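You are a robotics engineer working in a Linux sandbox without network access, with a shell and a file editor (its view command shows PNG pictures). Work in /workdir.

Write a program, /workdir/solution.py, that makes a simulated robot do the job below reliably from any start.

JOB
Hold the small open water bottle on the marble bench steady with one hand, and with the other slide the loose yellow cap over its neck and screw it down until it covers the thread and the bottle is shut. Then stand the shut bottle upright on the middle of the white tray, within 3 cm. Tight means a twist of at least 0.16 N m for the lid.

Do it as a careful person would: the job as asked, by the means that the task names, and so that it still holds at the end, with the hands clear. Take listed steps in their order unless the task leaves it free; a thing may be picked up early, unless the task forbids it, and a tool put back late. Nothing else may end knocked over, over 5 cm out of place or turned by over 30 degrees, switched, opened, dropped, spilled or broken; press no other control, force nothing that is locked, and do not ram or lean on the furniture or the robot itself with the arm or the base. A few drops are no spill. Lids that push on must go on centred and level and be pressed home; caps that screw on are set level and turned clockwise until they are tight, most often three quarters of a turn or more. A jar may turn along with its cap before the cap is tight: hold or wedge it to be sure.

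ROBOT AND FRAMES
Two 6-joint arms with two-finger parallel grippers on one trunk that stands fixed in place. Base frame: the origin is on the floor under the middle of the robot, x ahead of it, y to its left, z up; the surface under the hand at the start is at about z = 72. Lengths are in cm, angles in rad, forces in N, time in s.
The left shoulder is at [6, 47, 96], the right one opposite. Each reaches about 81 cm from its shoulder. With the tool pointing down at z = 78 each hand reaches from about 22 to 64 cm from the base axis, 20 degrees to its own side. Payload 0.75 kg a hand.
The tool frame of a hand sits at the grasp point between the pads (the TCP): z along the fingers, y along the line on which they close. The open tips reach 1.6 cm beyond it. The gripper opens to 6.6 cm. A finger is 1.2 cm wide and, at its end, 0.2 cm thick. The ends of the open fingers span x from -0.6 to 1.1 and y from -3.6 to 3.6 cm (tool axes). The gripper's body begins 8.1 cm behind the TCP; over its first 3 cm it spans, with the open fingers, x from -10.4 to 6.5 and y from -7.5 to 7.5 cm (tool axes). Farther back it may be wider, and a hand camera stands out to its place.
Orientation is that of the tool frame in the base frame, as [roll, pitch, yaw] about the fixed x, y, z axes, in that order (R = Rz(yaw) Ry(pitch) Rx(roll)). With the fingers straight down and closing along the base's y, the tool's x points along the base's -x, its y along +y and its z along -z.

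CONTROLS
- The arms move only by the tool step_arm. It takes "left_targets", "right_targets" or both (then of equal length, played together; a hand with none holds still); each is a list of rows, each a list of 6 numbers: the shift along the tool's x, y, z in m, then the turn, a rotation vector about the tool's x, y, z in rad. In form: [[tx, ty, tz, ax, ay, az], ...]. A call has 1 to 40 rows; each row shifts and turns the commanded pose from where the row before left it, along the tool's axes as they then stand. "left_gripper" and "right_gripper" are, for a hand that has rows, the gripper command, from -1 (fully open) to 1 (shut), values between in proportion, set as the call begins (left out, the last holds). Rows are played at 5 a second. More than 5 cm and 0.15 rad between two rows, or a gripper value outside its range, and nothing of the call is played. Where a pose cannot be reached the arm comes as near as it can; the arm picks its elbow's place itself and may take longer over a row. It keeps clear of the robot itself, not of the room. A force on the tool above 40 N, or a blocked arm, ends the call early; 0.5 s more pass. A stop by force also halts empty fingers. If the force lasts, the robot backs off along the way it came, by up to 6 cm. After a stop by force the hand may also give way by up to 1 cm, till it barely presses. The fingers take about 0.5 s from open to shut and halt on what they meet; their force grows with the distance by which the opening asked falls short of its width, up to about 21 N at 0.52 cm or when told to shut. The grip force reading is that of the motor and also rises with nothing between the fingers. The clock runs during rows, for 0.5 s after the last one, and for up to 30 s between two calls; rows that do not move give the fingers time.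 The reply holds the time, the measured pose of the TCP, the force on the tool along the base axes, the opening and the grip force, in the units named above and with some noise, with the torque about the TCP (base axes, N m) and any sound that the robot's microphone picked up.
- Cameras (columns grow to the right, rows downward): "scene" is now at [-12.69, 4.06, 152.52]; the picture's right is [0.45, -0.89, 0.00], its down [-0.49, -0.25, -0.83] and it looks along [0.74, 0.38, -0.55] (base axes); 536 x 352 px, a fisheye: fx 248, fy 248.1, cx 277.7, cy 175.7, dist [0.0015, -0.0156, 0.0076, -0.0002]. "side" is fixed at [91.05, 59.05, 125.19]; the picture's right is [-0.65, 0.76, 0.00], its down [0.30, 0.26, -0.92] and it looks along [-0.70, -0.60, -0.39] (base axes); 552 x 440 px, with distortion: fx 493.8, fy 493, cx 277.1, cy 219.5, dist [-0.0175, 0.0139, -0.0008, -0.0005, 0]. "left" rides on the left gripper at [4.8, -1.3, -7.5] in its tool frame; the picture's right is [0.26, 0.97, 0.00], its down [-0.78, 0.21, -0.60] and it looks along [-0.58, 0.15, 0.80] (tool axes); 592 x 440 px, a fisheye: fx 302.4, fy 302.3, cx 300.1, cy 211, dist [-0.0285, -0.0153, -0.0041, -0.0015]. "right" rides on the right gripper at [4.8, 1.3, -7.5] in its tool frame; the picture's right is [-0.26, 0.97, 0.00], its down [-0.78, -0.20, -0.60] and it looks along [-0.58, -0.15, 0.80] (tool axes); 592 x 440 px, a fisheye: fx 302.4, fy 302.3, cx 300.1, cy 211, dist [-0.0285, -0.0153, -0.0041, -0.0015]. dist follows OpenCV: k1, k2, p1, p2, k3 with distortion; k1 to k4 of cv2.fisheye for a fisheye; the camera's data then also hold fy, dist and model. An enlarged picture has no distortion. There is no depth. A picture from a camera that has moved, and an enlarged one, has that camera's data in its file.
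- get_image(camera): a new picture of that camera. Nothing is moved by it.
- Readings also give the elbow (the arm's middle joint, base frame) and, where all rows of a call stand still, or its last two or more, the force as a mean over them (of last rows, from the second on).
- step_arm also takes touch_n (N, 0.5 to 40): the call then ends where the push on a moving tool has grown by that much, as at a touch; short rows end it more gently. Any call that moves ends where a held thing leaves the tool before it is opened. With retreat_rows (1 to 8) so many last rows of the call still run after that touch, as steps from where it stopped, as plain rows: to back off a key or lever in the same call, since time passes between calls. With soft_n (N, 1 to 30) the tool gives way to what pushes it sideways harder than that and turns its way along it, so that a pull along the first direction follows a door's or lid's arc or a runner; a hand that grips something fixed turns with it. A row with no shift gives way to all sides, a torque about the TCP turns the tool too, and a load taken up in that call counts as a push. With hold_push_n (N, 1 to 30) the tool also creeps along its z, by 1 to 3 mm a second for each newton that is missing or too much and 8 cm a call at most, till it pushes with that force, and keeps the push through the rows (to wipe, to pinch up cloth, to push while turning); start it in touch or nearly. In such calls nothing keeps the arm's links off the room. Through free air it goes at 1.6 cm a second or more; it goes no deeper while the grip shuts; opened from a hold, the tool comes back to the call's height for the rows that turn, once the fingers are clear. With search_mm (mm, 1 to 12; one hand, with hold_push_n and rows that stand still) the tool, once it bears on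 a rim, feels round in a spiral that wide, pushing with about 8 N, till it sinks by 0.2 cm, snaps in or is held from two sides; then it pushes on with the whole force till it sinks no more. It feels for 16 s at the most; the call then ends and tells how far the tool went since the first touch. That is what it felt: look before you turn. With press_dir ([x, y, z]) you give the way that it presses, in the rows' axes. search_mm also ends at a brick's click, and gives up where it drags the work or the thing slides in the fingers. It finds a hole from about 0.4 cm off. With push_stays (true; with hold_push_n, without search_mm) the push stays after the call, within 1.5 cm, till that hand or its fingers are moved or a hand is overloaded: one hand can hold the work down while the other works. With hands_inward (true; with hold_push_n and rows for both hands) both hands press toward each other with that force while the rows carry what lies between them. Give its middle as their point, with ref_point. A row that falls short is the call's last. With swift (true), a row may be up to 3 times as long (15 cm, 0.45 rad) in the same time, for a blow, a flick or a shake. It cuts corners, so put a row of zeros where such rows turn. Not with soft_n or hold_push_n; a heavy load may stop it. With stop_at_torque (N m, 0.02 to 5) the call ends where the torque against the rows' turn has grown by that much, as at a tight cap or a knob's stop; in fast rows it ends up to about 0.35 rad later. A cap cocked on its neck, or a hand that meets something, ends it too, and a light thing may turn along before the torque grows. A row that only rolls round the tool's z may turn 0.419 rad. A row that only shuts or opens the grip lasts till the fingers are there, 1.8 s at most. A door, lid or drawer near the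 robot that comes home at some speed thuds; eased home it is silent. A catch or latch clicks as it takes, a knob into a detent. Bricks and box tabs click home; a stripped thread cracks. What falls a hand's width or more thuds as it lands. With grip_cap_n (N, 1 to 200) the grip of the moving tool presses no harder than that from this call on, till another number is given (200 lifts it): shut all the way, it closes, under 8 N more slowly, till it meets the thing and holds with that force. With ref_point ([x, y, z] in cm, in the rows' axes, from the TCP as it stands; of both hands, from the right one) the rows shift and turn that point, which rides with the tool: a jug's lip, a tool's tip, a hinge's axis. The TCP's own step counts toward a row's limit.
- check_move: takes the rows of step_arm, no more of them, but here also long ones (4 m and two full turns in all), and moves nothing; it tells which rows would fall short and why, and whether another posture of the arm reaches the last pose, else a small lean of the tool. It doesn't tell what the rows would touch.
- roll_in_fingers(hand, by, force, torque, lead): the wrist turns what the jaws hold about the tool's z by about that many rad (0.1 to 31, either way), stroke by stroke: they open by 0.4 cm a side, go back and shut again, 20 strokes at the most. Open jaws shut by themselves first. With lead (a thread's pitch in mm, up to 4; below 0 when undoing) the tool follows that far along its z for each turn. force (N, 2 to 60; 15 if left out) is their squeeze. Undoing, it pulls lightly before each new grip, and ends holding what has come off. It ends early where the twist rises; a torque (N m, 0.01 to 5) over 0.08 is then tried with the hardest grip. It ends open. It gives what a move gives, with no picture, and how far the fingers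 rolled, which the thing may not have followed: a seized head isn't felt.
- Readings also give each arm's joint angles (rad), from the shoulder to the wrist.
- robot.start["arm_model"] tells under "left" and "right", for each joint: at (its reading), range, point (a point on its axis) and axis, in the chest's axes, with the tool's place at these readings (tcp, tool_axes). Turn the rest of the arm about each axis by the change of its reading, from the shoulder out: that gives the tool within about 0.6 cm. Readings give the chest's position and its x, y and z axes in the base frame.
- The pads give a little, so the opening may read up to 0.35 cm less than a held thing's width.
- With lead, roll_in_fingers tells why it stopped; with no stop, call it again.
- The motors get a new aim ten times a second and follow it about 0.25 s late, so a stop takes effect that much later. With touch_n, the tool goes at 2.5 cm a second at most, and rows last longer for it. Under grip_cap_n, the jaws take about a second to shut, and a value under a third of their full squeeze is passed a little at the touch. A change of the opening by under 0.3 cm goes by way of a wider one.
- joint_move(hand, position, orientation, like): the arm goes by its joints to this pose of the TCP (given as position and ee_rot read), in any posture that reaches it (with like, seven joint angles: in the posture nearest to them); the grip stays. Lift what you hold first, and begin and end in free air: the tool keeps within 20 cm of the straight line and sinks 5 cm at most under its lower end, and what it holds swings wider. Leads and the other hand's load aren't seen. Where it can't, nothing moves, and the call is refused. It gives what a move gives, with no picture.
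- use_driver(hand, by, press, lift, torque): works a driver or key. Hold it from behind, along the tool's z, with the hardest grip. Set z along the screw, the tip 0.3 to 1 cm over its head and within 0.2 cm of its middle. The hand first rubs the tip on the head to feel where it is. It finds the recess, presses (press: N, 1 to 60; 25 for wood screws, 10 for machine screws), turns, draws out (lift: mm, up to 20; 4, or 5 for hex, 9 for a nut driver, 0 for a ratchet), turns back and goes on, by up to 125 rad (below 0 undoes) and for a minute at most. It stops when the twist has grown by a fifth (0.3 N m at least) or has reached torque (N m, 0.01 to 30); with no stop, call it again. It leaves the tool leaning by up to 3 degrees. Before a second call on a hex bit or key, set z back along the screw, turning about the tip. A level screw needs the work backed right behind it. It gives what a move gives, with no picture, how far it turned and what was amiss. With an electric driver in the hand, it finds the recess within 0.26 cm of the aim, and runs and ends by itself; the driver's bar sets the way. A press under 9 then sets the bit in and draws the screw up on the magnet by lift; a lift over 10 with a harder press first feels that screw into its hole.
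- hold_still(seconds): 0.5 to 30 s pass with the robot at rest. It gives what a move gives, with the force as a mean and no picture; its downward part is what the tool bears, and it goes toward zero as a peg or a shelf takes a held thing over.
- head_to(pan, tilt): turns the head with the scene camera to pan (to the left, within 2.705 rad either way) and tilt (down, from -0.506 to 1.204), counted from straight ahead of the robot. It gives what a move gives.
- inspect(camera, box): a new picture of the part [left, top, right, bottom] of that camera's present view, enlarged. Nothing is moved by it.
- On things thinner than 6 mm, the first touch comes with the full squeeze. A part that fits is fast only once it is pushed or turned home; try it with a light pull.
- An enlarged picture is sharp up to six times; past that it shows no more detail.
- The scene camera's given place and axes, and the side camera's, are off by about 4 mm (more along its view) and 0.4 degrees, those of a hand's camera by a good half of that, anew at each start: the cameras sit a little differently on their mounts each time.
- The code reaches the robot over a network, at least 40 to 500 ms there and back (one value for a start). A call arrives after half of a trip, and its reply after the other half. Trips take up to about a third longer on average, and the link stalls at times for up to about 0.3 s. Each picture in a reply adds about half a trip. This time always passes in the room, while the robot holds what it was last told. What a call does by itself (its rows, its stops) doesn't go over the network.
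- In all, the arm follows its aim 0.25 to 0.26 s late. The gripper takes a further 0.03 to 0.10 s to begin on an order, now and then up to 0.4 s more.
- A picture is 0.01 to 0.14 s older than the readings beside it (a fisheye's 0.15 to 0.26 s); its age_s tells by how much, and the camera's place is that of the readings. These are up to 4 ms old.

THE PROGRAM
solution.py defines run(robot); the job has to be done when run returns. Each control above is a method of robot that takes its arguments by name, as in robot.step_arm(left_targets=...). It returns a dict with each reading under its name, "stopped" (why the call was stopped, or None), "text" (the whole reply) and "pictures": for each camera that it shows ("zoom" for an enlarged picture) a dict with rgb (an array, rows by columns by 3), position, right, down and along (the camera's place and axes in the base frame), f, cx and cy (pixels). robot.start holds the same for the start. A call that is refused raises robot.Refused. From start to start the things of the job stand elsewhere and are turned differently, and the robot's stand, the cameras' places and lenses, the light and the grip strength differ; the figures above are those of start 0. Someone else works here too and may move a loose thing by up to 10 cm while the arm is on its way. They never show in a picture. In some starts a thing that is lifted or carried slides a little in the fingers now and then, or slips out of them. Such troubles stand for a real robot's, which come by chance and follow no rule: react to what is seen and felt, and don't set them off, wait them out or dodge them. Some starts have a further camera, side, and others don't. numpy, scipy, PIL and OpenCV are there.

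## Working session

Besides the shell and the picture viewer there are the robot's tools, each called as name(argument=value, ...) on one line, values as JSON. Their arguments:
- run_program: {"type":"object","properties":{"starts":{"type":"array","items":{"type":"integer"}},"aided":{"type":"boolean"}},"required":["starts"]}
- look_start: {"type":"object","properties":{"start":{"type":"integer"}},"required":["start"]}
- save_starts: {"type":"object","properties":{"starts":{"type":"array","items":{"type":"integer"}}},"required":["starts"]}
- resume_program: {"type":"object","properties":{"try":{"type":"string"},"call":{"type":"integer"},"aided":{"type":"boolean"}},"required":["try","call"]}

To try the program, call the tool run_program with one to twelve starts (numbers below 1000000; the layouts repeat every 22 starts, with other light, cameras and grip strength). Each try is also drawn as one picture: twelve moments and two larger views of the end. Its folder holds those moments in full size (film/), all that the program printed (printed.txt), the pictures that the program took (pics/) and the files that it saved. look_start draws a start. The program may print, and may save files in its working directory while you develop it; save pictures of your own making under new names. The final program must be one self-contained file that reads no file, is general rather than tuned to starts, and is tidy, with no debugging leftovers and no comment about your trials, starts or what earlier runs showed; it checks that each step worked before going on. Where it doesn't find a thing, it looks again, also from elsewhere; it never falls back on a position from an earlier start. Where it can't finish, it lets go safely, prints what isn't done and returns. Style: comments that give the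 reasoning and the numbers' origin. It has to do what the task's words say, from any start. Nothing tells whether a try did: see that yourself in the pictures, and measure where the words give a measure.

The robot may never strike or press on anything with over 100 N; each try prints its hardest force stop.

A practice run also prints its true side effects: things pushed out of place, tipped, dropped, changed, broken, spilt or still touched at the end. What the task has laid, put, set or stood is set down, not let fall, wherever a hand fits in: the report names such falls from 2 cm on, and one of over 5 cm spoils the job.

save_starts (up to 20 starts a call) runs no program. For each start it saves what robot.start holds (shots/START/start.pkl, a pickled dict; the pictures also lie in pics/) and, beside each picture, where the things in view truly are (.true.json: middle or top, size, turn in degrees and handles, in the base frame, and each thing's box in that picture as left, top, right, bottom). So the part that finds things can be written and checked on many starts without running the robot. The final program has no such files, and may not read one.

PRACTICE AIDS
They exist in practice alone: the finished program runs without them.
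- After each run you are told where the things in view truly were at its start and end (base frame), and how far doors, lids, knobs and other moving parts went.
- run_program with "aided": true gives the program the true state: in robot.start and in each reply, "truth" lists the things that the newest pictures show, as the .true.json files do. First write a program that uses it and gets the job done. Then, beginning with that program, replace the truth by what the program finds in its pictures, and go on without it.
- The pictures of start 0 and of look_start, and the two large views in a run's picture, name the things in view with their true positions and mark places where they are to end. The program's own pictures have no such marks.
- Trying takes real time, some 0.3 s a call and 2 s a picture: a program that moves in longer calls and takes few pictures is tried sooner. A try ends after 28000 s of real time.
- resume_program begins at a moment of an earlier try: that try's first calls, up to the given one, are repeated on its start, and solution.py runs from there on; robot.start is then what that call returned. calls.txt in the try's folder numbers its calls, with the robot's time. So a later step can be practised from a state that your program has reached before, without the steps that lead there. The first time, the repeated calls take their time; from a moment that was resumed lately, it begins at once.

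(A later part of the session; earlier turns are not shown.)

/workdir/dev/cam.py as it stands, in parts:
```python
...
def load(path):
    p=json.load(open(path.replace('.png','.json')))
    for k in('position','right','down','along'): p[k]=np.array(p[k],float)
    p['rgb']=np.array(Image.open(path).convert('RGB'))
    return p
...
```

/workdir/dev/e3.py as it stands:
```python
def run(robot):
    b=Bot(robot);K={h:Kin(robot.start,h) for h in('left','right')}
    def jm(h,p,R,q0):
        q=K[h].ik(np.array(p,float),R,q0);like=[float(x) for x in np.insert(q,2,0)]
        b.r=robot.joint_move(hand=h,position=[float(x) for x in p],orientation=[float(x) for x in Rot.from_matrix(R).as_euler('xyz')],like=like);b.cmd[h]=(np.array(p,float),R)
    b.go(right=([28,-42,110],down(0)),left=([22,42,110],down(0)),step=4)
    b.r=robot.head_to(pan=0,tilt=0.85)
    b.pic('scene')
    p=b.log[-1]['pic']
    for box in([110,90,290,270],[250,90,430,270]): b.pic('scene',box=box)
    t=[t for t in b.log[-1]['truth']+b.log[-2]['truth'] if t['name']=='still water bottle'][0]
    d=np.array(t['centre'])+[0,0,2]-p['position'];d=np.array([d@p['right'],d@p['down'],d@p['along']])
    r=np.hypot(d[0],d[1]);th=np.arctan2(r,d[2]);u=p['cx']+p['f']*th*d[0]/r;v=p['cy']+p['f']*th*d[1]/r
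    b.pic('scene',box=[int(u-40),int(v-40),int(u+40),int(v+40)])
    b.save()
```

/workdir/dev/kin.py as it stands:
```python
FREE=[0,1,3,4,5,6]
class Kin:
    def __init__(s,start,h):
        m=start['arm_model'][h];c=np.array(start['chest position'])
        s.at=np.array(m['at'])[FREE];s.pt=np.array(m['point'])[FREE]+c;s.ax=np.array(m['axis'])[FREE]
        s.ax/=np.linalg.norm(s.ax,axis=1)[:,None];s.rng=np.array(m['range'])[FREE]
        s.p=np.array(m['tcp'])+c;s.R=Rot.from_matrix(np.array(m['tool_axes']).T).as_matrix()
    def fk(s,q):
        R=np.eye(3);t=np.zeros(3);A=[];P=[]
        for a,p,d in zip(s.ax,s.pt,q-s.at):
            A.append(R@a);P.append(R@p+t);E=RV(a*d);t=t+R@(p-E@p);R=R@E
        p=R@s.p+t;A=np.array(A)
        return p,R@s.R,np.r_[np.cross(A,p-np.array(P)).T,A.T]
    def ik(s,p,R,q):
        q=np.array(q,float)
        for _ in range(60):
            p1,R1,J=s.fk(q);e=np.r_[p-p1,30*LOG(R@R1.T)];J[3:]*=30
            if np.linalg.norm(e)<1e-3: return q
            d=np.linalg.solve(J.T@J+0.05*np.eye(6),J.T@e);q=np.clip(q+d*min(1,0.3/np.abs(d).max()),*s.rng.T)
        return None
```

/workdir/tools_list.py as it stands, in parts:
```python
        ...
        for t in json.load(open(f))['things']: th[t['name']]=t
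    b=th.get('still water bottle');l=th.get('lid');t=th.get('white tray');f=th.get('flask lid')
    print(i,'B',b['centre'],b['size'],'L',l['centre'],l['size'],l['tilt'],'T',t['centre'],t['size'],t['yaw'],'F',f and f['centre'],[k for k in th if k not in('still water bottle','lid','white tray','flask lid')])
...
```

View /tmp/m.png

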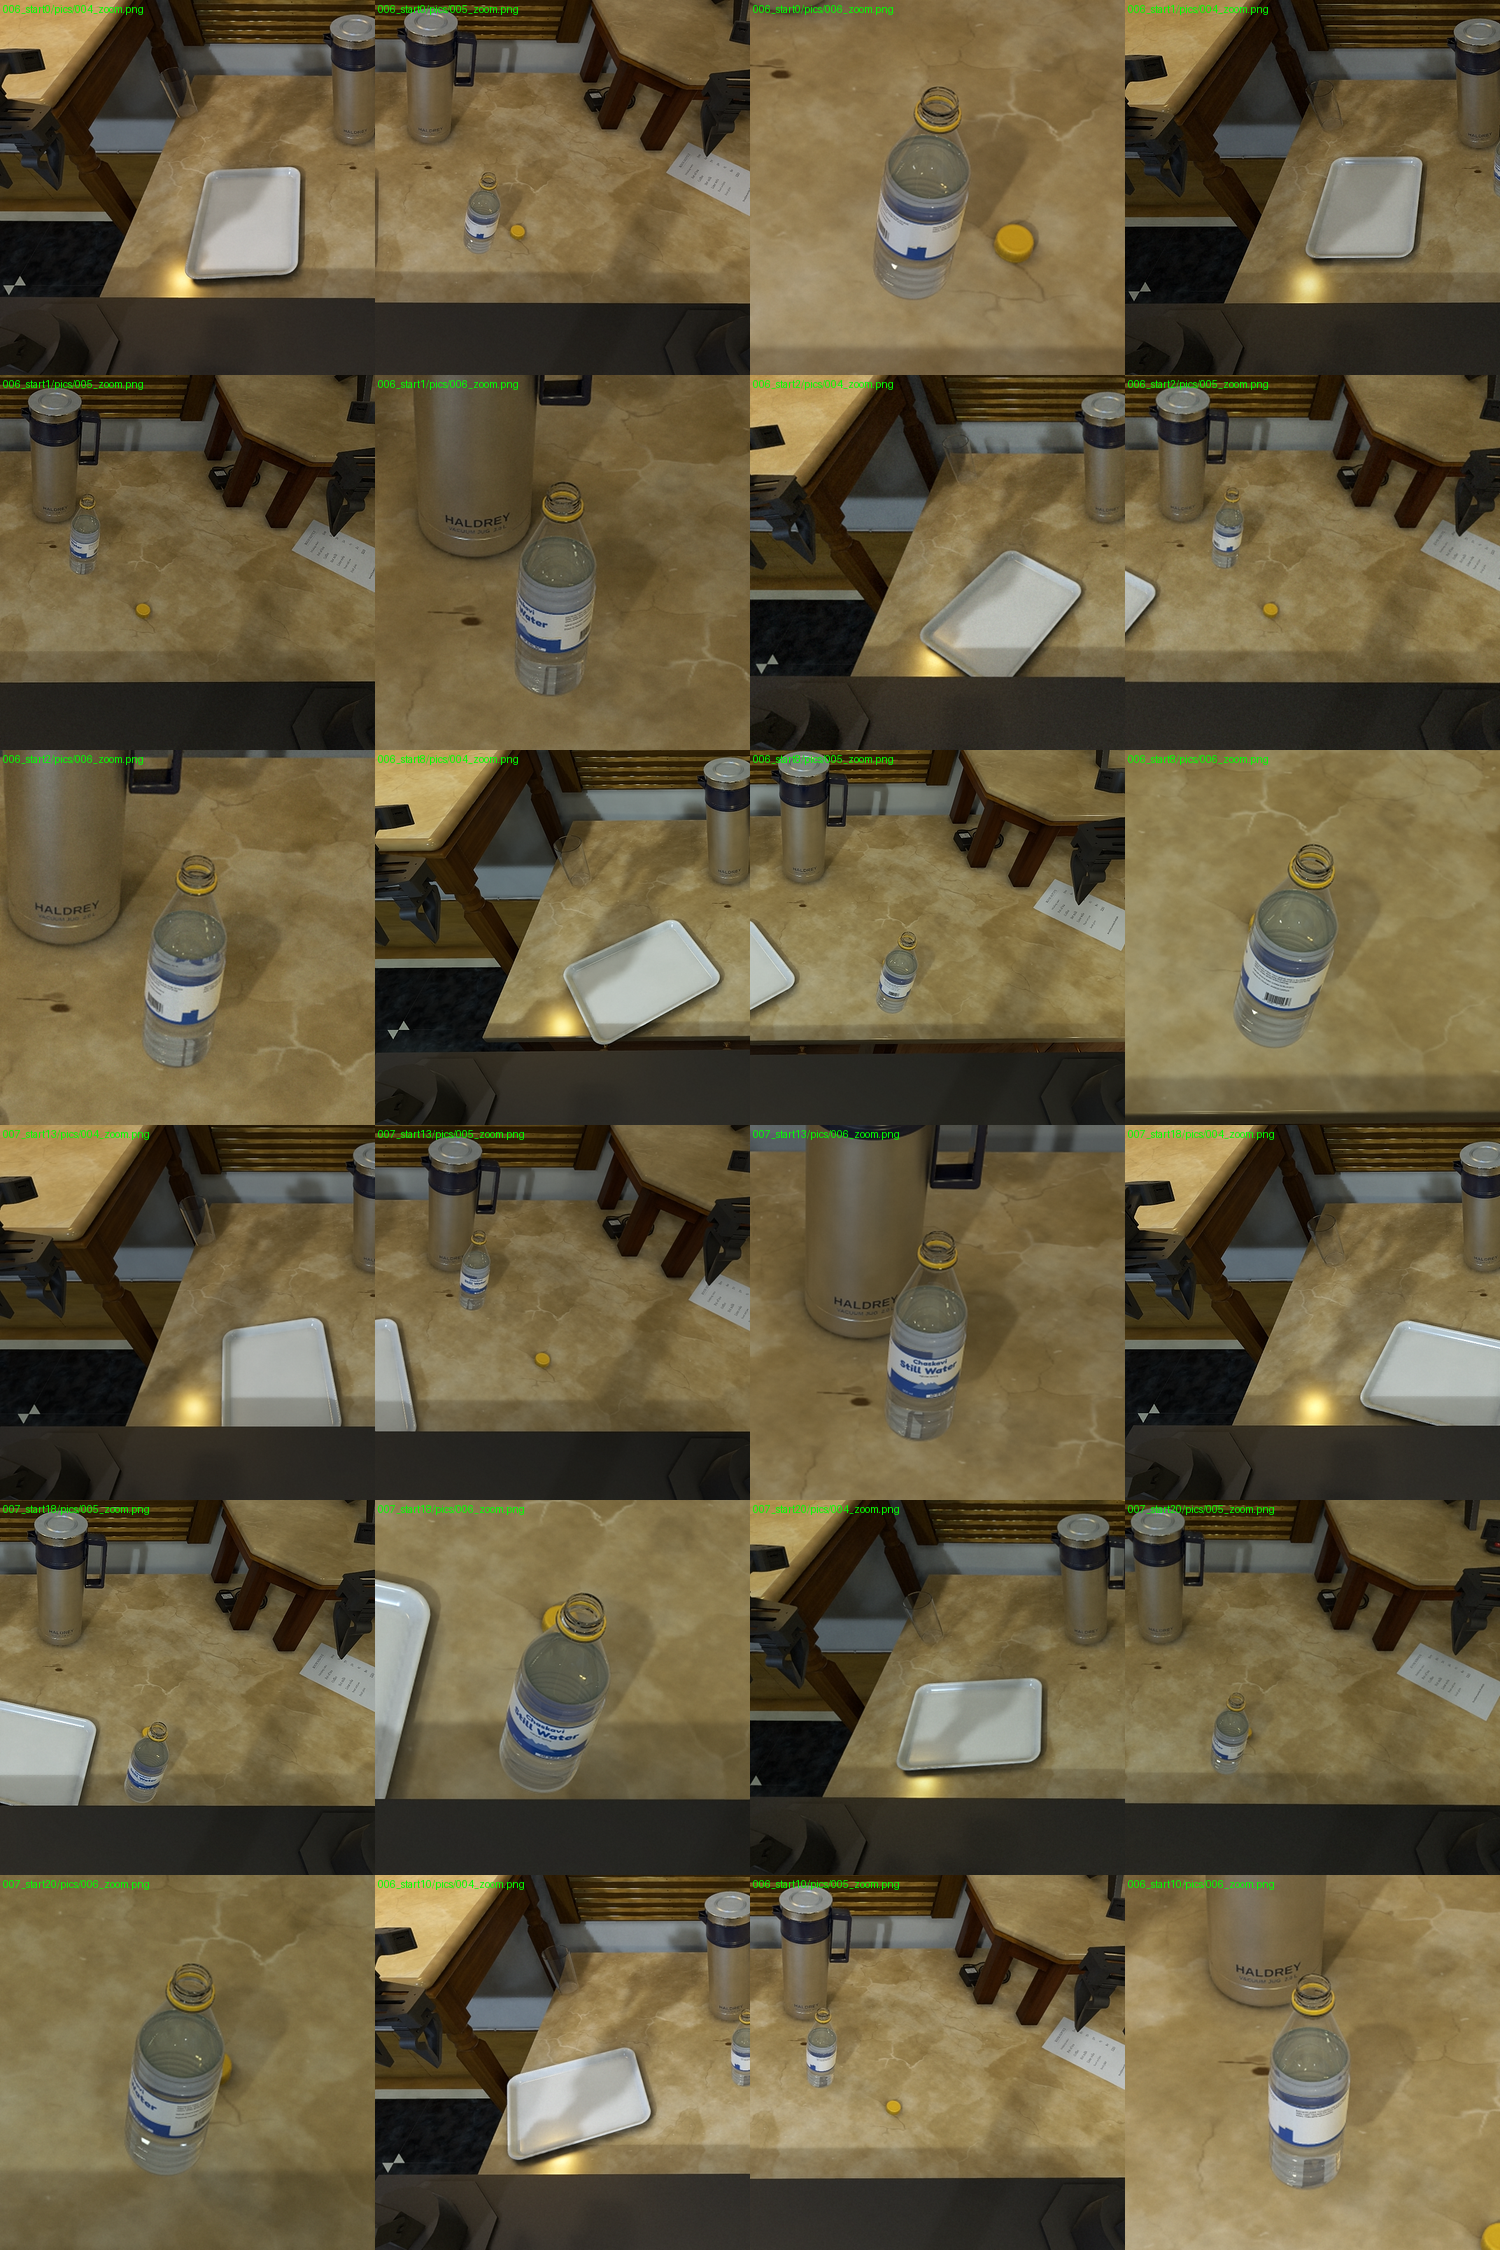

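```bash
cd /workdir/dev; cat base.py kin.py > bk.py; python3 - <<'E'
from bk import *
for s in range(3):
    st=pickle.load(open(f'../shots/{s}/start.pkl','rb'))
    o=pickle.load(open(f'../runs/005_start{s}/fr.pkl','rb'))
    for h in('left','right'):
        K=Kin(st,h);oo=[x for x in o if x[0]==h]
        lag=np.array([x[1]-x[2] for x in oo])*1000
        tau=np.array([K.fk(x[2])[2].T@np.r_[np.array(x[4])/100,x[5]] for x in oo])
        print(s,h)
        for j in range(6):
            a,b=np.polyfit(tau[:,j],lag[:,j],1);print(f'   j{j} slope {a:7.1f} mrad/Nm icpt {b:5.1f} resid {np.std(lag[:,j]-a*tau[:,j]-b):4.1f} of {lag[:,j].std():4.1f}  tau range',np.percentile(tau[:,j],[10,90]))
E
```

```text
0 left
   j0 slope    -3.7 mrad/Nm icpt  -0.3 resid  3.8 of  4.7  tau range [-0.87  0.85]
   j1 slope    -3.9 mrad/Nm icpt -14.1 resid  3.9 of 14.9  tau range [-3.13  5.58]
   j2 slope    -2.4 mrad/Nm icpt  -3.8 resid  6.0 of  7.8  tau range [-2.17  4.32]
   j3 slope     4.4 mrad/Nm icpt  -0.5 resid  6.6 of  6.7  tau range [-0.35  0.31]
   j4 slope     1.4 mrad/Nm icpt  -2.6 resid  5.9 of  6.2  tau range [-1.14  2.26]
   j5 slope   -28.7 mrad/Nm icpt   0.7 resid  5.7 of  5.9  tau range [-0.08  0.08]
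0 right
   j0 slope    -6.3 mrad/Nm icpt   0.8 resid  2.4 of  3.2  tau range [-0.49  0.42]
   j1 slope    -1.6 mrad/Nm icpt  -2.0 resid 12.3 of 12.5  tau range [-1.62  1.94]
   j2 slope    -1.8 mrad/Nm icpt   0.0 resid  4.4 of  8.0  tau range [-4.3   4.69]
   j3 slope    -1.7 mrad/Nm icpt  -2.3 resid  3.1 of  3.1  tau range [-0.24  0.24]
   j4 slope     0.7 mrad/Nm icpt   0.1 resid  5.3 of  5.5  tau range [-2.56  2.27]
   j5 slope   -33.4 mrad/Nm icpt   1.7 resid  4.4 of  4.6  tau range [-0.05  0.05]
1 left
   j0 slope    -4.4 mrad/Nm icpt  -0.1 resid  3.2 of  4.0  tau range [-0.63  0.76]
   j1 slope    -4.1 mrad/Nm icpt -12.4 resid  3.2 of 14.0  tau range [-2.97  5.04]
   j2 slope    -2.8 mrad/Nm icpt  -4.4 resid  5.8 of  8.4  tau range [-2.07  4.03]
   j3 slope     8.5 mrad/Nm icpt   0.6 resid  6.1 of  6.4  tau range [-0.3   0.22]
   j4 slope     2.4 mrad/Nm icpt  -3.9 resid  6.4 of  7.1  tau range [-1.02  2.01]
   j5 slope   -14.8 mrad/Nm icpt  -0.4 resid  5.0 of  5.1  tau range [-0.06  0.06]
1 right
   j0 slope    -5.8 mrad/Nm icpt   4.6 resid  2.4 of  3.1  tau range [-0.47  0.37]
   j1 slope    -3.4 mrad/Nm icpt   0.2 resid 14.6 of 15.2  tau range [-1.3   2.04]
   j2 slope    -1.8 mrad/Nm icpt  -2.7 resid  3.8 of  7.7  tau range [-4.6   4.49]
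   j3 slope    -2.9 mrad/Nm icpt  -8.9 resid  3.1 of  3.2  tau range [-0.24  0.23]
   j4 slope     0.7 mrad/Nm icpt   1.3 resid  4.6 of  4.8  tau range [-2.84  2.41]
   j5 slope   -41.8 mrad/Nm icpt   5.8 resid  4.0 of  4.3  tau range [-0.06  0.04]
2 left
   j0 slope    -3.1 mrad/Nm icpt  -0.4 resid  3.1 of  3.7  tau range [-0.75  0.73]
   j1 slope    -3.9 mrad/Nm icpt -12.8 resid  3.6 of 13.2  tau range [-2.93  4.88]
   j2 slope    -2.2 mrad/Nm icpt  -3.1 resid  5.1 of  6.6  tau range [-2.26  3.78]
   j3 slope     1.6 mrad/Nm icpt  -0.9 resid  5.5 of  5.5  tau range [-0.32  0.24]
   j4 slope     0.9 mrad/Nm icpt  -3.3 resid  5.6 of  5.7  tau range [-1.06  1.95]
   j5 slope   -18.1 mrad/Nm icpt   0.5 resid  4.4 of  4.5  tau range [-0.07  0.06]
2 right
   j0 slope    -4.9 mrad/Nm icpt   3.5 resid  3.4 of  3.8  tau range [-0.46  0.39]
   j1 slope    -3.2 mrad/Nm icpt  -2.4 resid 13.9 of 14.4  tau range [-1.54  1.92]
   j2 slope    -1.7 mrad/Nm icpt  -1.1 resid  3.5 of  7.1  tau range [-4.45  4.6 ]
   j3 slope    -4.4 mrad/Nm icpt  -7.7 resid  2.8 of  2.9  tau range [-0.2   0.21]
   j4 slope     0.9 mrad/Nm icpt   1.1 resid  4.6 of  4.9  tau range [-2.67  2.28]
   j5 slope   -33.8 mrad/Nm icpt   5.7 resid  4.2 of  4.4  tau range [-0.05  0.05]
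```

```bash
cd /workdir/dev; cat > p1_vision.py <<'E'
import cv2
import numpy as np
from scipy.optimize import least_squares
from scipy.spatial.transform import Rotation

# Sizes in cm, measured on the things and in enlarged pictures of them.
BENCH = 72.0                      # height of the marble
CAP_R, CAP_H = 1.58, 1.3
RING_R, RING_H = 1.59, 0.45       # the yellow band that stays under the thread
RING_UP = 19.85                   # its middle, over the bottle's foot
LIP_UP = 21.3
BODY_R = 3.2
LABEL_UP = (7.0, 11.5)
TRAY_SIZE, TRAY_RIM = (23.1, 29.7), 1.9
UP = np.array([0.0, 0.0, 1.0])


def turn_of(vector):
    return Rotation.from_rotvec(vector).as_matrix()


def vector_of(turn):
    return Rotation.from_matrix(turn).as_rotvec()


def unit(v):
    return v / np.linalg.norm(v, axis=-1, keepdims=True)


def circle(radius, count, height=0.0):
    a = np.arange(count) * 2 * np.pi / count
    return np.c_[radius * np.cos(a), radius * np.sin(a), np.full(count, height)]


# ---------------------------------------------------------------- pictures

class View:
    """A picture with its lens and the pose from which it was taken."""

    def __init__(self, picture):
        self.rgb = picture["rgb"].astype(np.float32)
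        self.place = np.array(picture["position"], float)
        axes = np.c_[picture["right"], picture["down"], picture["along"]]
        self.axes = Rotation.from_matrix(axes).as_matrix()
        self.focal = np.array([picture["f"], picture.get("fy", picture["f"])])
        self.middle = np.array([picture["cx"], picture["cy"]])
        self.fisheye = picture["dist"] if picture.get("model") == "fisheye" else None

    def _bend(self, angle):
        return 1 + sum(k * angle ** (2 * i + 2) for i, k in enumerate(self.fisheye))

    def pixels(self, points):
        c = (points - self.place) @ self.axes
        if self.fisheye is None:
            scale = 1 / np.maximum(c[..., 2], 1e-3)
        else:
            off = np.maximum(np.hypot(c[..., 0], c[..., 1]), 1e-9)
            angle = np.minimum(np.arctan2(off, c[..., 2]), 1.4)
            scale = angle * self._bend(angle) / off
        return c[..., :2] * scale[..., None] * self.focal + self.middle

    def rays(self, pixels):
        flat = (np.asarray(pixels, float) - self.middle) / self.focal
        if self.fisheye is not None:
            angle = bent = np.maximum(np.linalg.norm(flat, axis=-1), 1e-9)
            for _ in range(10):
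                angle = np.minimum(bent / self._bend(angle), 1.4)
            flat = flat * (np.tan(angle) / bent)[..., None]
        return unit(np.concatenate([flat, np.ones_like(flat[..., :1])], -1)) @ self.axes.T

    def at_height(self, pixels, z):
        rays = self.rays(pixels)
        return self.place + rays * ((z - self.place[2]) / rays[..., 2])[..., None]

    def colours(self, points):
        return sample(self.rgb, self.pixels(points))


def sample(image, pixels):
    """Image values at a table of pixel places; black beyond the border."""
    pixels = np.clip(pixels, -9, 9999).astype(np.float32)
    return cv2.remap(image, pixels[..., 0], pixels[..., 1], cv2.INTER_LINEAR)


def blue_share(rgb):
    """Blue over red: about 0.16 for the cap, 0.55 for marble, over 0.85 for white."""
    return (rgb[..., 2] + 2) / (rgb[..., 0] + 2)


def is_yellow(rgb):
    green = rgb[..., 1] / (rgb[..., 0] + 1)
    return (blue_share(rgb) < 0.33) & (green > 0.62) & (green < 1.0) & (rgb[..., 0] > 60)


def is_pale(rgb):
    return (blue_share(rgb) > 0.76) & (rgb[..., 2] > 60)


def yellow_pixels(view, most=3000):
    found = np.argwhere(is_yellow(view.rgb))[:, ::-1]
    return found[::len(found) // most + 1]


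def on_bench(points):
    """Within the part of the bench that the arms can work on."""
    return (points[:, 0] > 17) & (points[:, 0] < 70) & (np.abs(points[:, 1]) < 55)


def find_cap(view):
    """The middle of a cap-sized yellow patch that lies on the bench, or None."""
    spots = view.at_height(yellow_pixels(view), BENCH + CAP_H / 2)
    spots = spots[on_bench(spots)]
    if not len(spots):
        return None
    inside = np.r_[circle(0.5, 6), circle(1.25, 18)]
    around = circle(2.6, 24)
    score = (is_yellow(view.colours(spots[:, None] + inside)).mean(1)
             - is_yellow(view.colours(spots[:, None] + around)).mean(1))
    best = spots[score.argmax()]
    near = (score > score.max() - 0.1) & (np.linalg.norm(spots - best, axis=1) < 1.5)
    return spots[near].mean(0) if score.max() > 0.75 else None


def find_ring(view, foot=BENCH):
    """The middle of the yellow band, known by the label under it, or None."""
    spots = view.at_height(yellow_pixels(view), foot + RING_UP)
    spots = spots[on_bench(spots)]
    if not len(spots):
        return None
    # Only the half that faces the camera shows plainly. Each yellow pixel is
    # tried as the nearest point of that half.
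    back = unit((view.place - spots) * [1, 1, 0])
    across = np.cross(UP, back)
    spots = spots - RING_R * back

    def arc(radius, half_angle, drop=0.0):
        a = np.linspace(-half_angle, half_angle, 15)[:, None]
        rim = np.cos(a) * back[:, None] + np.sin(a) * across[:, None]
        return view.colours(spots[:, None] + radius * rim - drop * UP)

    band = is_yellow(arc(RING_R - 0.05, 1.4)).mean(1) - is_yellow(arc(RING_R + 0.4, 1.4, 0.4)).mean(1)
    label = np.mean([is_pale(arc(BODY_R, 0.8, RING_UP - up)).mean(1)
                     for up in np.linspace(*LABEL_UP, 4)], 0)
    score = band * (label > 0.5)
    return spots[score.argmax()] if score.max() > 0.5 else None


def find_tray(view):
    """The tray's middle and heading, or None. Dark parts (the robot) count neither way."""
    cell = 0.5
    xs, ys = np.arange(0, 85, cell), np.arange(-35, 70, cell)
    grid = np.stack(np.broadcast_arrays(xs[:, None], ys, BENCH + TRAY_RIM), -1)
    rgb = view.colours(grid)
    vote = np.where(is_pale(rgb), 1, np.where((rgb[..., 0] > 60) & (blue_share(rgb) < 0.7), -1, 0))
    span = np.arange(-22, 22.1, cell)
    offsets = np.stack(np.broadcast_arrays(span[:, None], span, 0), -1)
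    best = (0, None)
    for heading in np.radians(np.arange(0, 180, 3)):
        out = tray_distance(offsets, (np.zeros(3), heading))
        shape = np.where(out <= 0, 1, np.where(out < 2, -1, 0)).astype(np.float32)
        score = cv2.filter2D(vote.astype(np.float32), -1, shape, borderType=cv2.BORDER_CONSTANT)
        share = score.max() / np.abs(shape).sum()
        if share > best[0]:
            best = (share, (grid[np.unravel_index(score.argmax(), score.shape)], heading))
    return best[1] if best[0] > 0.55 else None


def tray_distance(points, tray):
    """How far points lie outside the tray's outline, seen from above (0 inside)."""
    middle, heading = tray
    local = ((points - middle) @ turn_of(heading * UP))[..., :2]
    return np.linalg.norm(np.maximum(np.abs(local) - np.array(TRAY_SIZE) / 2, 0), axis=-1)
E
cat > t2.py <<'E'
from p1_vision import *
import pickle,glob,time,json
np.set_printoptions(precision=2,suppress=True,linewidth=200)
for s in range(22):
    L=pickle.load(open(glob.glob(f'../runs/00[67]_start{s}/log.pkl')[0],'rb'))
    T={t['name']:t for t in json.load(open(f'../shots/{s}/pics/000_side.true.json'))['things']}
    for l in L: T.update({t['name']:t for t in l['truth']})
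    V=[View(l['pic']) for l in L];t0=time.time()
    e=lambda p,n:None if p is None else (p-T[n]['centre'])[:2]
    tr=[find_tray(v) for v in V[:2]]
    print(s,'cap',*[e(find_cap(v),'lid') for v in V],'| ring',*[e(find_ring(v),'still water bottle') for v in V],'| tray',*[t and (e(t[0],'white tray'),round((np.degrees(t[1])-T['white tray']['yaw']+90)%180-90)).__repr__().replace('array','') for t in tr],round(time.time()-t0,1))
E
python3 t2.py
```

```text
0 cap [1.1  0.85] None [0.74 0.55] [0.65 0.55] | ring None None [0.49 0.51] [0.81 0.32] | tray (([1.4, 0.5]), -1) (([0.9, 0.5]), -1) 0.7
1 cap [-0.22  0.76] None [-0.36  0.57] None | ring None None [-0.59  0.7 ] [-0.24  0.52] | tray (([-0.2,  0.7]), 0) (([-0.7,  0.2]), 0) 0.5
2 cap [-0.35  0.05] None [-0.46 -0.11] None | ring None None None [-0.06 -0.23] | tray (([0.6, 0.2]), -1) (([-0.4, -0.3]), -1) 0.5
3 cap [0.78 0.36] None [0.33 0.15] [0.25 0.12] | ring None None [0.25 0.1 ] [0.4  0.14] | tray (([0.6, 0.7]), 1) (([0.1, 0.2]), 1) 0.6
4 cap [0.06 0.76] None [-0.12  0.44] None | ring None None None [0.18 0.33] | tray (([0.4, 0.9]), 5) (([0.4, 0.9]), -1) 0.6
5 cap [ 0.05 -0.36] None [ 0.09 -0.49] [-0.03 -0.47] | ring None None [-0.15 -0.41] [ 0.19 -0.52] | tray (([ 0.2, -0.3]), 0) (([-0.3, -0.8]), 0) 0.7
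6 cap [-0.62 -0.06] None [-0.35 -0.29] [-0.45 -0.33] | ring None None [-0.54 -0.35] [-0.38 -0.38] | tray (([ 0.2, -0.5]), 0) (([-0.3, -1. ]), 0) 0.6
7 cap [1.1  0.65] None [0.97 0.34] [0.97 0.37] | ring None None None [1.14 0.07] | tray (([1.6, 0.5]), 1) (([1.1, 0. ]), 1) 0.6
8 cap None None None None | ring None None None [0.44 0.48] | tray (([0.2, 0.8]), 0) (([-0.3,  0.3]), 0) 0.5
9 cap [0.29 0.1 ] None [ 0.09 -0.13] None | ring None None None [ 0.42 -0.1 ] | tray (([0.2, 0.1]), 1) (([0.2, 0.1]), 1) 0.6
10 cap [0.39 0.49] None [0.32 0.38] None | ring [-6.37 44.53] [-7.45 44.06] [0.04 0.4 ] [0.29 0.28] | tray (([0.5, 0.4]), -2) (([ 0. , -0.1]), 1) 0.6
11 cap [0.7  0.93] None [0.17 0.68] [0.16 0.63] | ring None None None [0.39 0.51] | tray (([0.2, 1.1]), -1) (([0.2, 1.1]), -1) 0.7
12 cap [ 0.39 -0.04] None [ 0.39 -0.35] [ 0.35 -0.38] | ring None None None [ 0.61 -0.4 ] | tray (([ 0.9, -0.2]), 0) (([ 0.4, -0.2]), 0) 0.6
13 cap [0.41 0.39] None [0.1  0.31] None | ring None None [-0.1   0.27] [0.21 0.14] | tray (([0.8, 0.5]), 1) (([0.3, 0.5]), 1) 0.6
14 cap [-0.72  0.23] None [-0.7  -0.13] None | ring None None [-1.   -0.18] [-0.56 -0.16] | tray (([-0.6,  0. ]), 1) (([-0.6, -0.5]), 1) 0.6
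15 cap [-0.25 -0.07] None [-0.43 -0.16] [-0.56 -0.29] | ring None None [-0.41 -0.11] [-0.19 -0.25] | tray (([-0.2,  0. ]), 0) (([-0.7,  0. ]), 0) 0.7
16 cap [ 0.38 -0.04] None [-0.03  0.17] [-0.11  0.  ] | ring None None None [ 0.1 -0.1] | tray (([0.1, 0. ]), 0) (([-0.4,  0. ]), 0) 0.7
17 cap [0.63 1.09] None [0.52 0.86] [0.41 0.84] | ring None None None [0.42 0.67] | tray (([0.8, 1.3]), 0) (([0.3, 0.8]), 0) 0.7
18 cap None None None None | ring None None None [ 0.14 -0.88] | tray (([ 0.9, -0.4]), 0) (([ 0.4, -0.4]), 0) 0.5
19 cap [0.24 0.28] None [-0.07  0.21] None | ring None None [-0.56  0.1 ] [-0.1   0.11] | tray (([ 0. , -0.2]), 0) (([ 0. , -0.2]), 0) 0.6
20 cap None None None None | ring None None None [0.7  0.26] | tray (([1.3, 1.1]), -5) (([0.8, 1.1]), 1) 0.6
21 cap [ 0.69 -0.25] None [ 0.59 -0.47] [ 0.58 -0.51] | ring None None None [ 0.91 -0.34] | tray (([1.4, 0.5]), 1) (([0.9, 0. ]), 1) 0.6
```

```bash
cd /workdir/dev; python3 - <<'E'
s=open('p1_vision.py').read()
s=s.replace('self.middle = np.array([picture["cx"], picture["cy"]])','self.middle = np.array([picture["cx"], picture["cy"]]) - 0.5   # to pixel middles')
s=s.replace('''def find_ring(view, foot=BENCH):''','''def find_label(view):
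    """Roughly where the bottle stands, by the blue print on its label, or None."""
    blue = (blue_share(view.rgb) > 1.6) & (view.rgb[..., 2] > 65)
    spots = view.at_height(np.argwhere(blue)[:, ::-1], BENCH + np.mean(LABEL_UP))
    spots = spots[on_bench(spots)]
    if len(spots) < 15:
        return None
    spots = spots[::len(spots) // 500 + 1]
    near = np.linalg.norm(spots[:, None] - spots, axis=2) < 2 * BODY_R
    middle = spots[near[near.sum(1).argmax()]].mean(0)
    return middle + 0.7 * BODY_R * unit((middle - view.place) * [1, 1, 0])   # print is in front


def find_ring(view, foot=BENCH):''')
open('p1_vision.py','w').write(s)
s=open('t2.py').read()
s=s.replace("'| ring',*[e(find_ring(v),'still water bottle') for v in V]","'| label',*[e(find_label(v),'still water bottle') for v in V],'| ring',e(find_ring(V[3]),'still water bottle')").replace("tr=[find_tray(v) for v in V[:2]]","tr=[]")
open('t2.py','w').write(s)
E
python3 t2.py
```

```text
0 cap [0.87 0.68] None [0.65 0.49] [0.62 0.53] | label None None [-1.83  0.73] [-1.6   0.92] | ring [0.78 0.3 ] | tray 0.1
1 cap [-0.45  0.59] None [-0.45  0.51] None | label None [-2.31  2.85] [-2.89  1.54] [-2.43  1.51] | ring [-0.28  0.5 ] | tray 0.1
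2 cap [-0.58 -0.12] None [-0.55 -0.17] None | label None None [-2.51 -0.53] [-2.05 -0.25] | ring [-0.1  -0.26] | tray 0.1
3 cap [0.55 0.19] None [0.24 0.09] [0.21 0.1 ] | label None [-1.24  2.34] [-1.19  2.38] [-1.6   1.72] | ring [0.37 0.12] | tray 0.1
4 cap [-0.17  0.59] None [-0.21  0.38] None | label None [-1.23  2.28] [-1.25  2.31] [-1.5   1.67] | ring [0.15 0.31] | tray 0.1
5 cap [-0.18 -0.53] None [-0.   -0.55] [-0.06 -0.49] | label None None [-2.19 -1.09] [-2.02 -0.97] | ring [ 0.16 -0.55] | tray 0.1
6 cap [-0.86 -0.22] None [-0.45 -0.35] [-0.48 -0.35] | label None None [-2.27  1.39] [-1.97  0.91] | ring [-0.42 -0.4 ] | tray 0.1
7 cap [0.86 0.48] None [0.88 0.28] [0.93 0.34] | label None None [-1.01  0.96] [-0.48  0.85] | ring [1.11 0.05] | tray 0.1
8 cap None None None None | label None None None [-1.07  1.57] | ring [0.4  0.46] | tray 0.1
9 cap [ 0.05 -0.06] None [-0.   -0.19] None | label None None [-2.18 -1.74] [-1.91 -0.6 ] | ring [ 0.39 -0.13] | tray 0.1
10 cap [0.15 0.32] None [0.23 0.32] None | label None [-2.03  2.02] [-1.79  2.01] [-1.74  1.25] | ring [0.26 0.21] | tray 0.1
11 cap [0.46 0.76] None [0.07 0.61] [0.13 0.61] | label None None None [-1.34  1.6 ] | ring [0.36 0.49] | tray 0.1
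12 cap [ 0.16 -0.21] None [ 0.29 -0.42] [ 0.31 -0.41] | label None None [-2.04 -1.39] [-1.73 -0.52] | ring [ 0.58 -0.43] | tray 0.1
13 cap [0.17 0.23] None [0.01 0.25] None | label None None [-1.99  0.99] [-1.56  0.81] | ring [0.16 0.11] | tray 0.1
14 cap [-0.95  0.06] None [-0.79 -0.2 ] None | label None None [-3.13 -1.96] [-2.98 -0.9 ] | ring [-0.6  -0.19] | tray 0.1
15 cap [-0.48 -0.23] None [-0.52 -0.22] [-0.59 -0.31] | label None None [-2.88 -0.68] [-2.78 -0.55] | ring [-0.22 -0.27] | tray 0.1
16 cap [ 0.15 -0.2 ] None [-0.12  0.1 ] [-0.14 -0.02] | label None None [-1.06  2.41] [-1.73  1.52] | ring [ 0.07 -0.12] | tray 0.1
17 cap [0.38 0.92] None [0.36 0.81] [0.37 0.82] | label None None [-2.4   0.48] [-2.05  0.62] | ring [0.38 0.64] | tray 0.1
18 cap None None None None | label [-1.38  0.6 ] None [-1.27  0.01] [-1.12 -0.11] | ring [ 0.11 -0.9 ] | tray 0.1
19 cap [0.01 0.12] None [-0.16  0.15] None | label [-2.62  0.8 ] None [-2.71  0.63] [-2.27  0.52] | ring [-0.14  0.08] | tray 0.1
20 cap None None None None | label None None [-1.37  1.66] [-1.17  1.69] | ring [0.67 0.24] | tray 0.1
21 cap [ 0.45 -0.42] None [ 0.46 -0.55] [ 0.54 -0.54] | label None None [-1.31  0.37] [-0.93  0.28] | ring [ 0.88 -0.36] | tray 0.1
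```

```bash
cd /workdir/dev; python3 - <<'E'
s=open('p1_vision.py').read()
a=s.index('def find_label');b=s.index('def find_ring')
s=s[:a]+'''def bottle_guesses(view):
    """Places, best first, where something pale and as slim as the bottle stands."""
    spots = np.mgrid[20:68, -45:45, 0:1].reshape(3, -1).T + BENCH * UP
    back = unit((view.place - spots) * [1, 1, 0])
    across = np.cross(UP, back)

    def pale(side, front, heights):
        base = spots + side * across + front * back
        return is_pale(view.colours(base[:, None] + heights[:, None] * UP)).mean(1)

    heights = np.arange(3.0, 12.0)
    score = (np.mean([pale(side, 2.5, heights) for side in (-2, 0, 2)], 0)
             - np.mean([pale(side, 0, heights) for side in (-4.5, 4.5)], 0)
             - 0.5 * pale(0, 0, np.array([-6.0, -5.0, 18.0, 19.0])))
    guesses = []
    while score.max() > 0.3 and len(guesses) < 4:
        guesses.append(spots[score.argmax()])
        score[np.linalg.norm(spots - guesses[-1], axis=1) < 6] = 0
    return guesses


'''+s[b:]
open('p1_vision.py','w').write(s)
s=open('t2.py').read()
s=s.replace("*[e(find_label(v),'still water bottle') for v in V]","*[[e(g,'still water bottle').round().tolist() for g in bottle_guesses(v)] for v in V[:1]]").replace("'cap',*[e(find_cap(v),'lid') for v in V],","")
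open('t2.py','w').write(s)
E
python3 t2.py
```

```text
0 | label [[0.0, 0.0], [6.0, -1.0], [-7.0, 41.0], [13.0, 43.0]] | ring [0.78 0.3 ] | tray 0.1
1 | label [[1.0, 0.0], [-18.0, 40.0], [7.0, 0.0], [2.0, 40.0]] | ring [-0.28  0.5 ] | tray 0.0
2 | label [[-0.0, 0.0], [6.0, -1.0], [-14.0, 20.0], [-4.0, 32.0]] | ring [-0.1  -0.26] | tray 0.0
3 | label [[1.0, 1.0], [-6.0, 31.0], [13.0, 13.0], [8.0, 34.0]] | ring [0.37 0.12] | tray 0.1
4 | label [[0.0, 0.0], [6.0, 0.0], [-11.0, 5.0], [1.0, 13.0]] | ring [0.15 0.31] | tray 0.0
5 | label [[-1.0, -0.0], [5.0, -2.0], [6.0, 14.0], [8.0, 40.0]] | ring [ 0.16 -0.55] | tray 0.1
6 | label [[0.0, -0.0], [5.0, 25.0], [-5.0, 11.0], [-16.0, 33.0]] | ring [-0.42 -0.4 ] | tray 0.1
7 | label [[-0.0, 0.0], [6.0, -1.0], [7.0, 12.0], [-6.0, 34.0]] | ring [1.11 0.05] | tray 0.1
8 | label [[0.0, 0.0], [6.0, -2.0], [3.0, 25.0], [16.0, 33.0]] | ring [0.4  0.46] | tray 0.0
9 | label [[-0.0, 0.0], [6.0, -1.0], [-14.0, 30.0], [6.0, 32.0]] | ring [ 0.39 -0.13] | tray 0.0
10 | label [[-1.0, 0.0], [5.0, 0.0], [-19.0, 45.0], [1.0, 29.0]] | ring [0.26 0.21] | tray 0.1
11 | label [[0.0, 1.0], [6.0, -1.0], [-4.0, 37.0], [10.0, 37.0]] | ring [0.36 0.49] | tray 0.1
12 | label [[-0.0, 0.0], [6.0, -1.0], [-4.0, 10.0], [15.0, 19.0]] | ring [ 0.58 -0.43] | tray 0.1
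13 | label [[2.0, -0.0], [8.0, -1.0], [-16.0, 37.0], [-12.0, 21.0]] | ring [0.16 0.11] | tray 0.0
14 | label [[-0.0, 0.0], [-21.0, 9.0], [-4.0, 25.0], [6.0, -1.0]] | ring [-0.6  -0.19] | tray 0.0
15 | label [[-0.0, 1.0], [-3.0, 39.0], [-2.0, 14.0], [12.0, 34.0]] | ring [-0.22 -0.27] | tray 0.1
16 | label [[-0.0, 0.0], [6.0, -2.0], [17.0, 29.0], [-4.0, 35.0]] | ring [ 0.07 -0.12] | tray 0.1
17 | label [[0.0, 1.0], [6.0, -0.0], [-14.0, 39.0], [-1.0, 16.0]] | ring [0.38 0.64] | tray 0.1
18 | label [[-0.0, -1.0], [6.0, -4.0], [2.0, 36.0], [17.0, 33.0]] | ring [ 0.11 -0.9 ] | tray 0.0
19 | label [[1.0, 0.0], [-11.0, 20.0], [-5.0, 1.0], [7.0, -1.0]] | ring [-0.14  0.08] | tray 0.0
20 | label [[-0.0, 0.0], [6.0, -1.0], [-0.0, 49.0], [17.0, 28.0]] | ring [0.67 0.24] | tray 0.0
21 | label [[1.0, 0.0], [7.0, -2.0], [6.0, 33.0], [-11.0, 36.0]] | ring [ 0.88 -0.36] | tray 0.1
```

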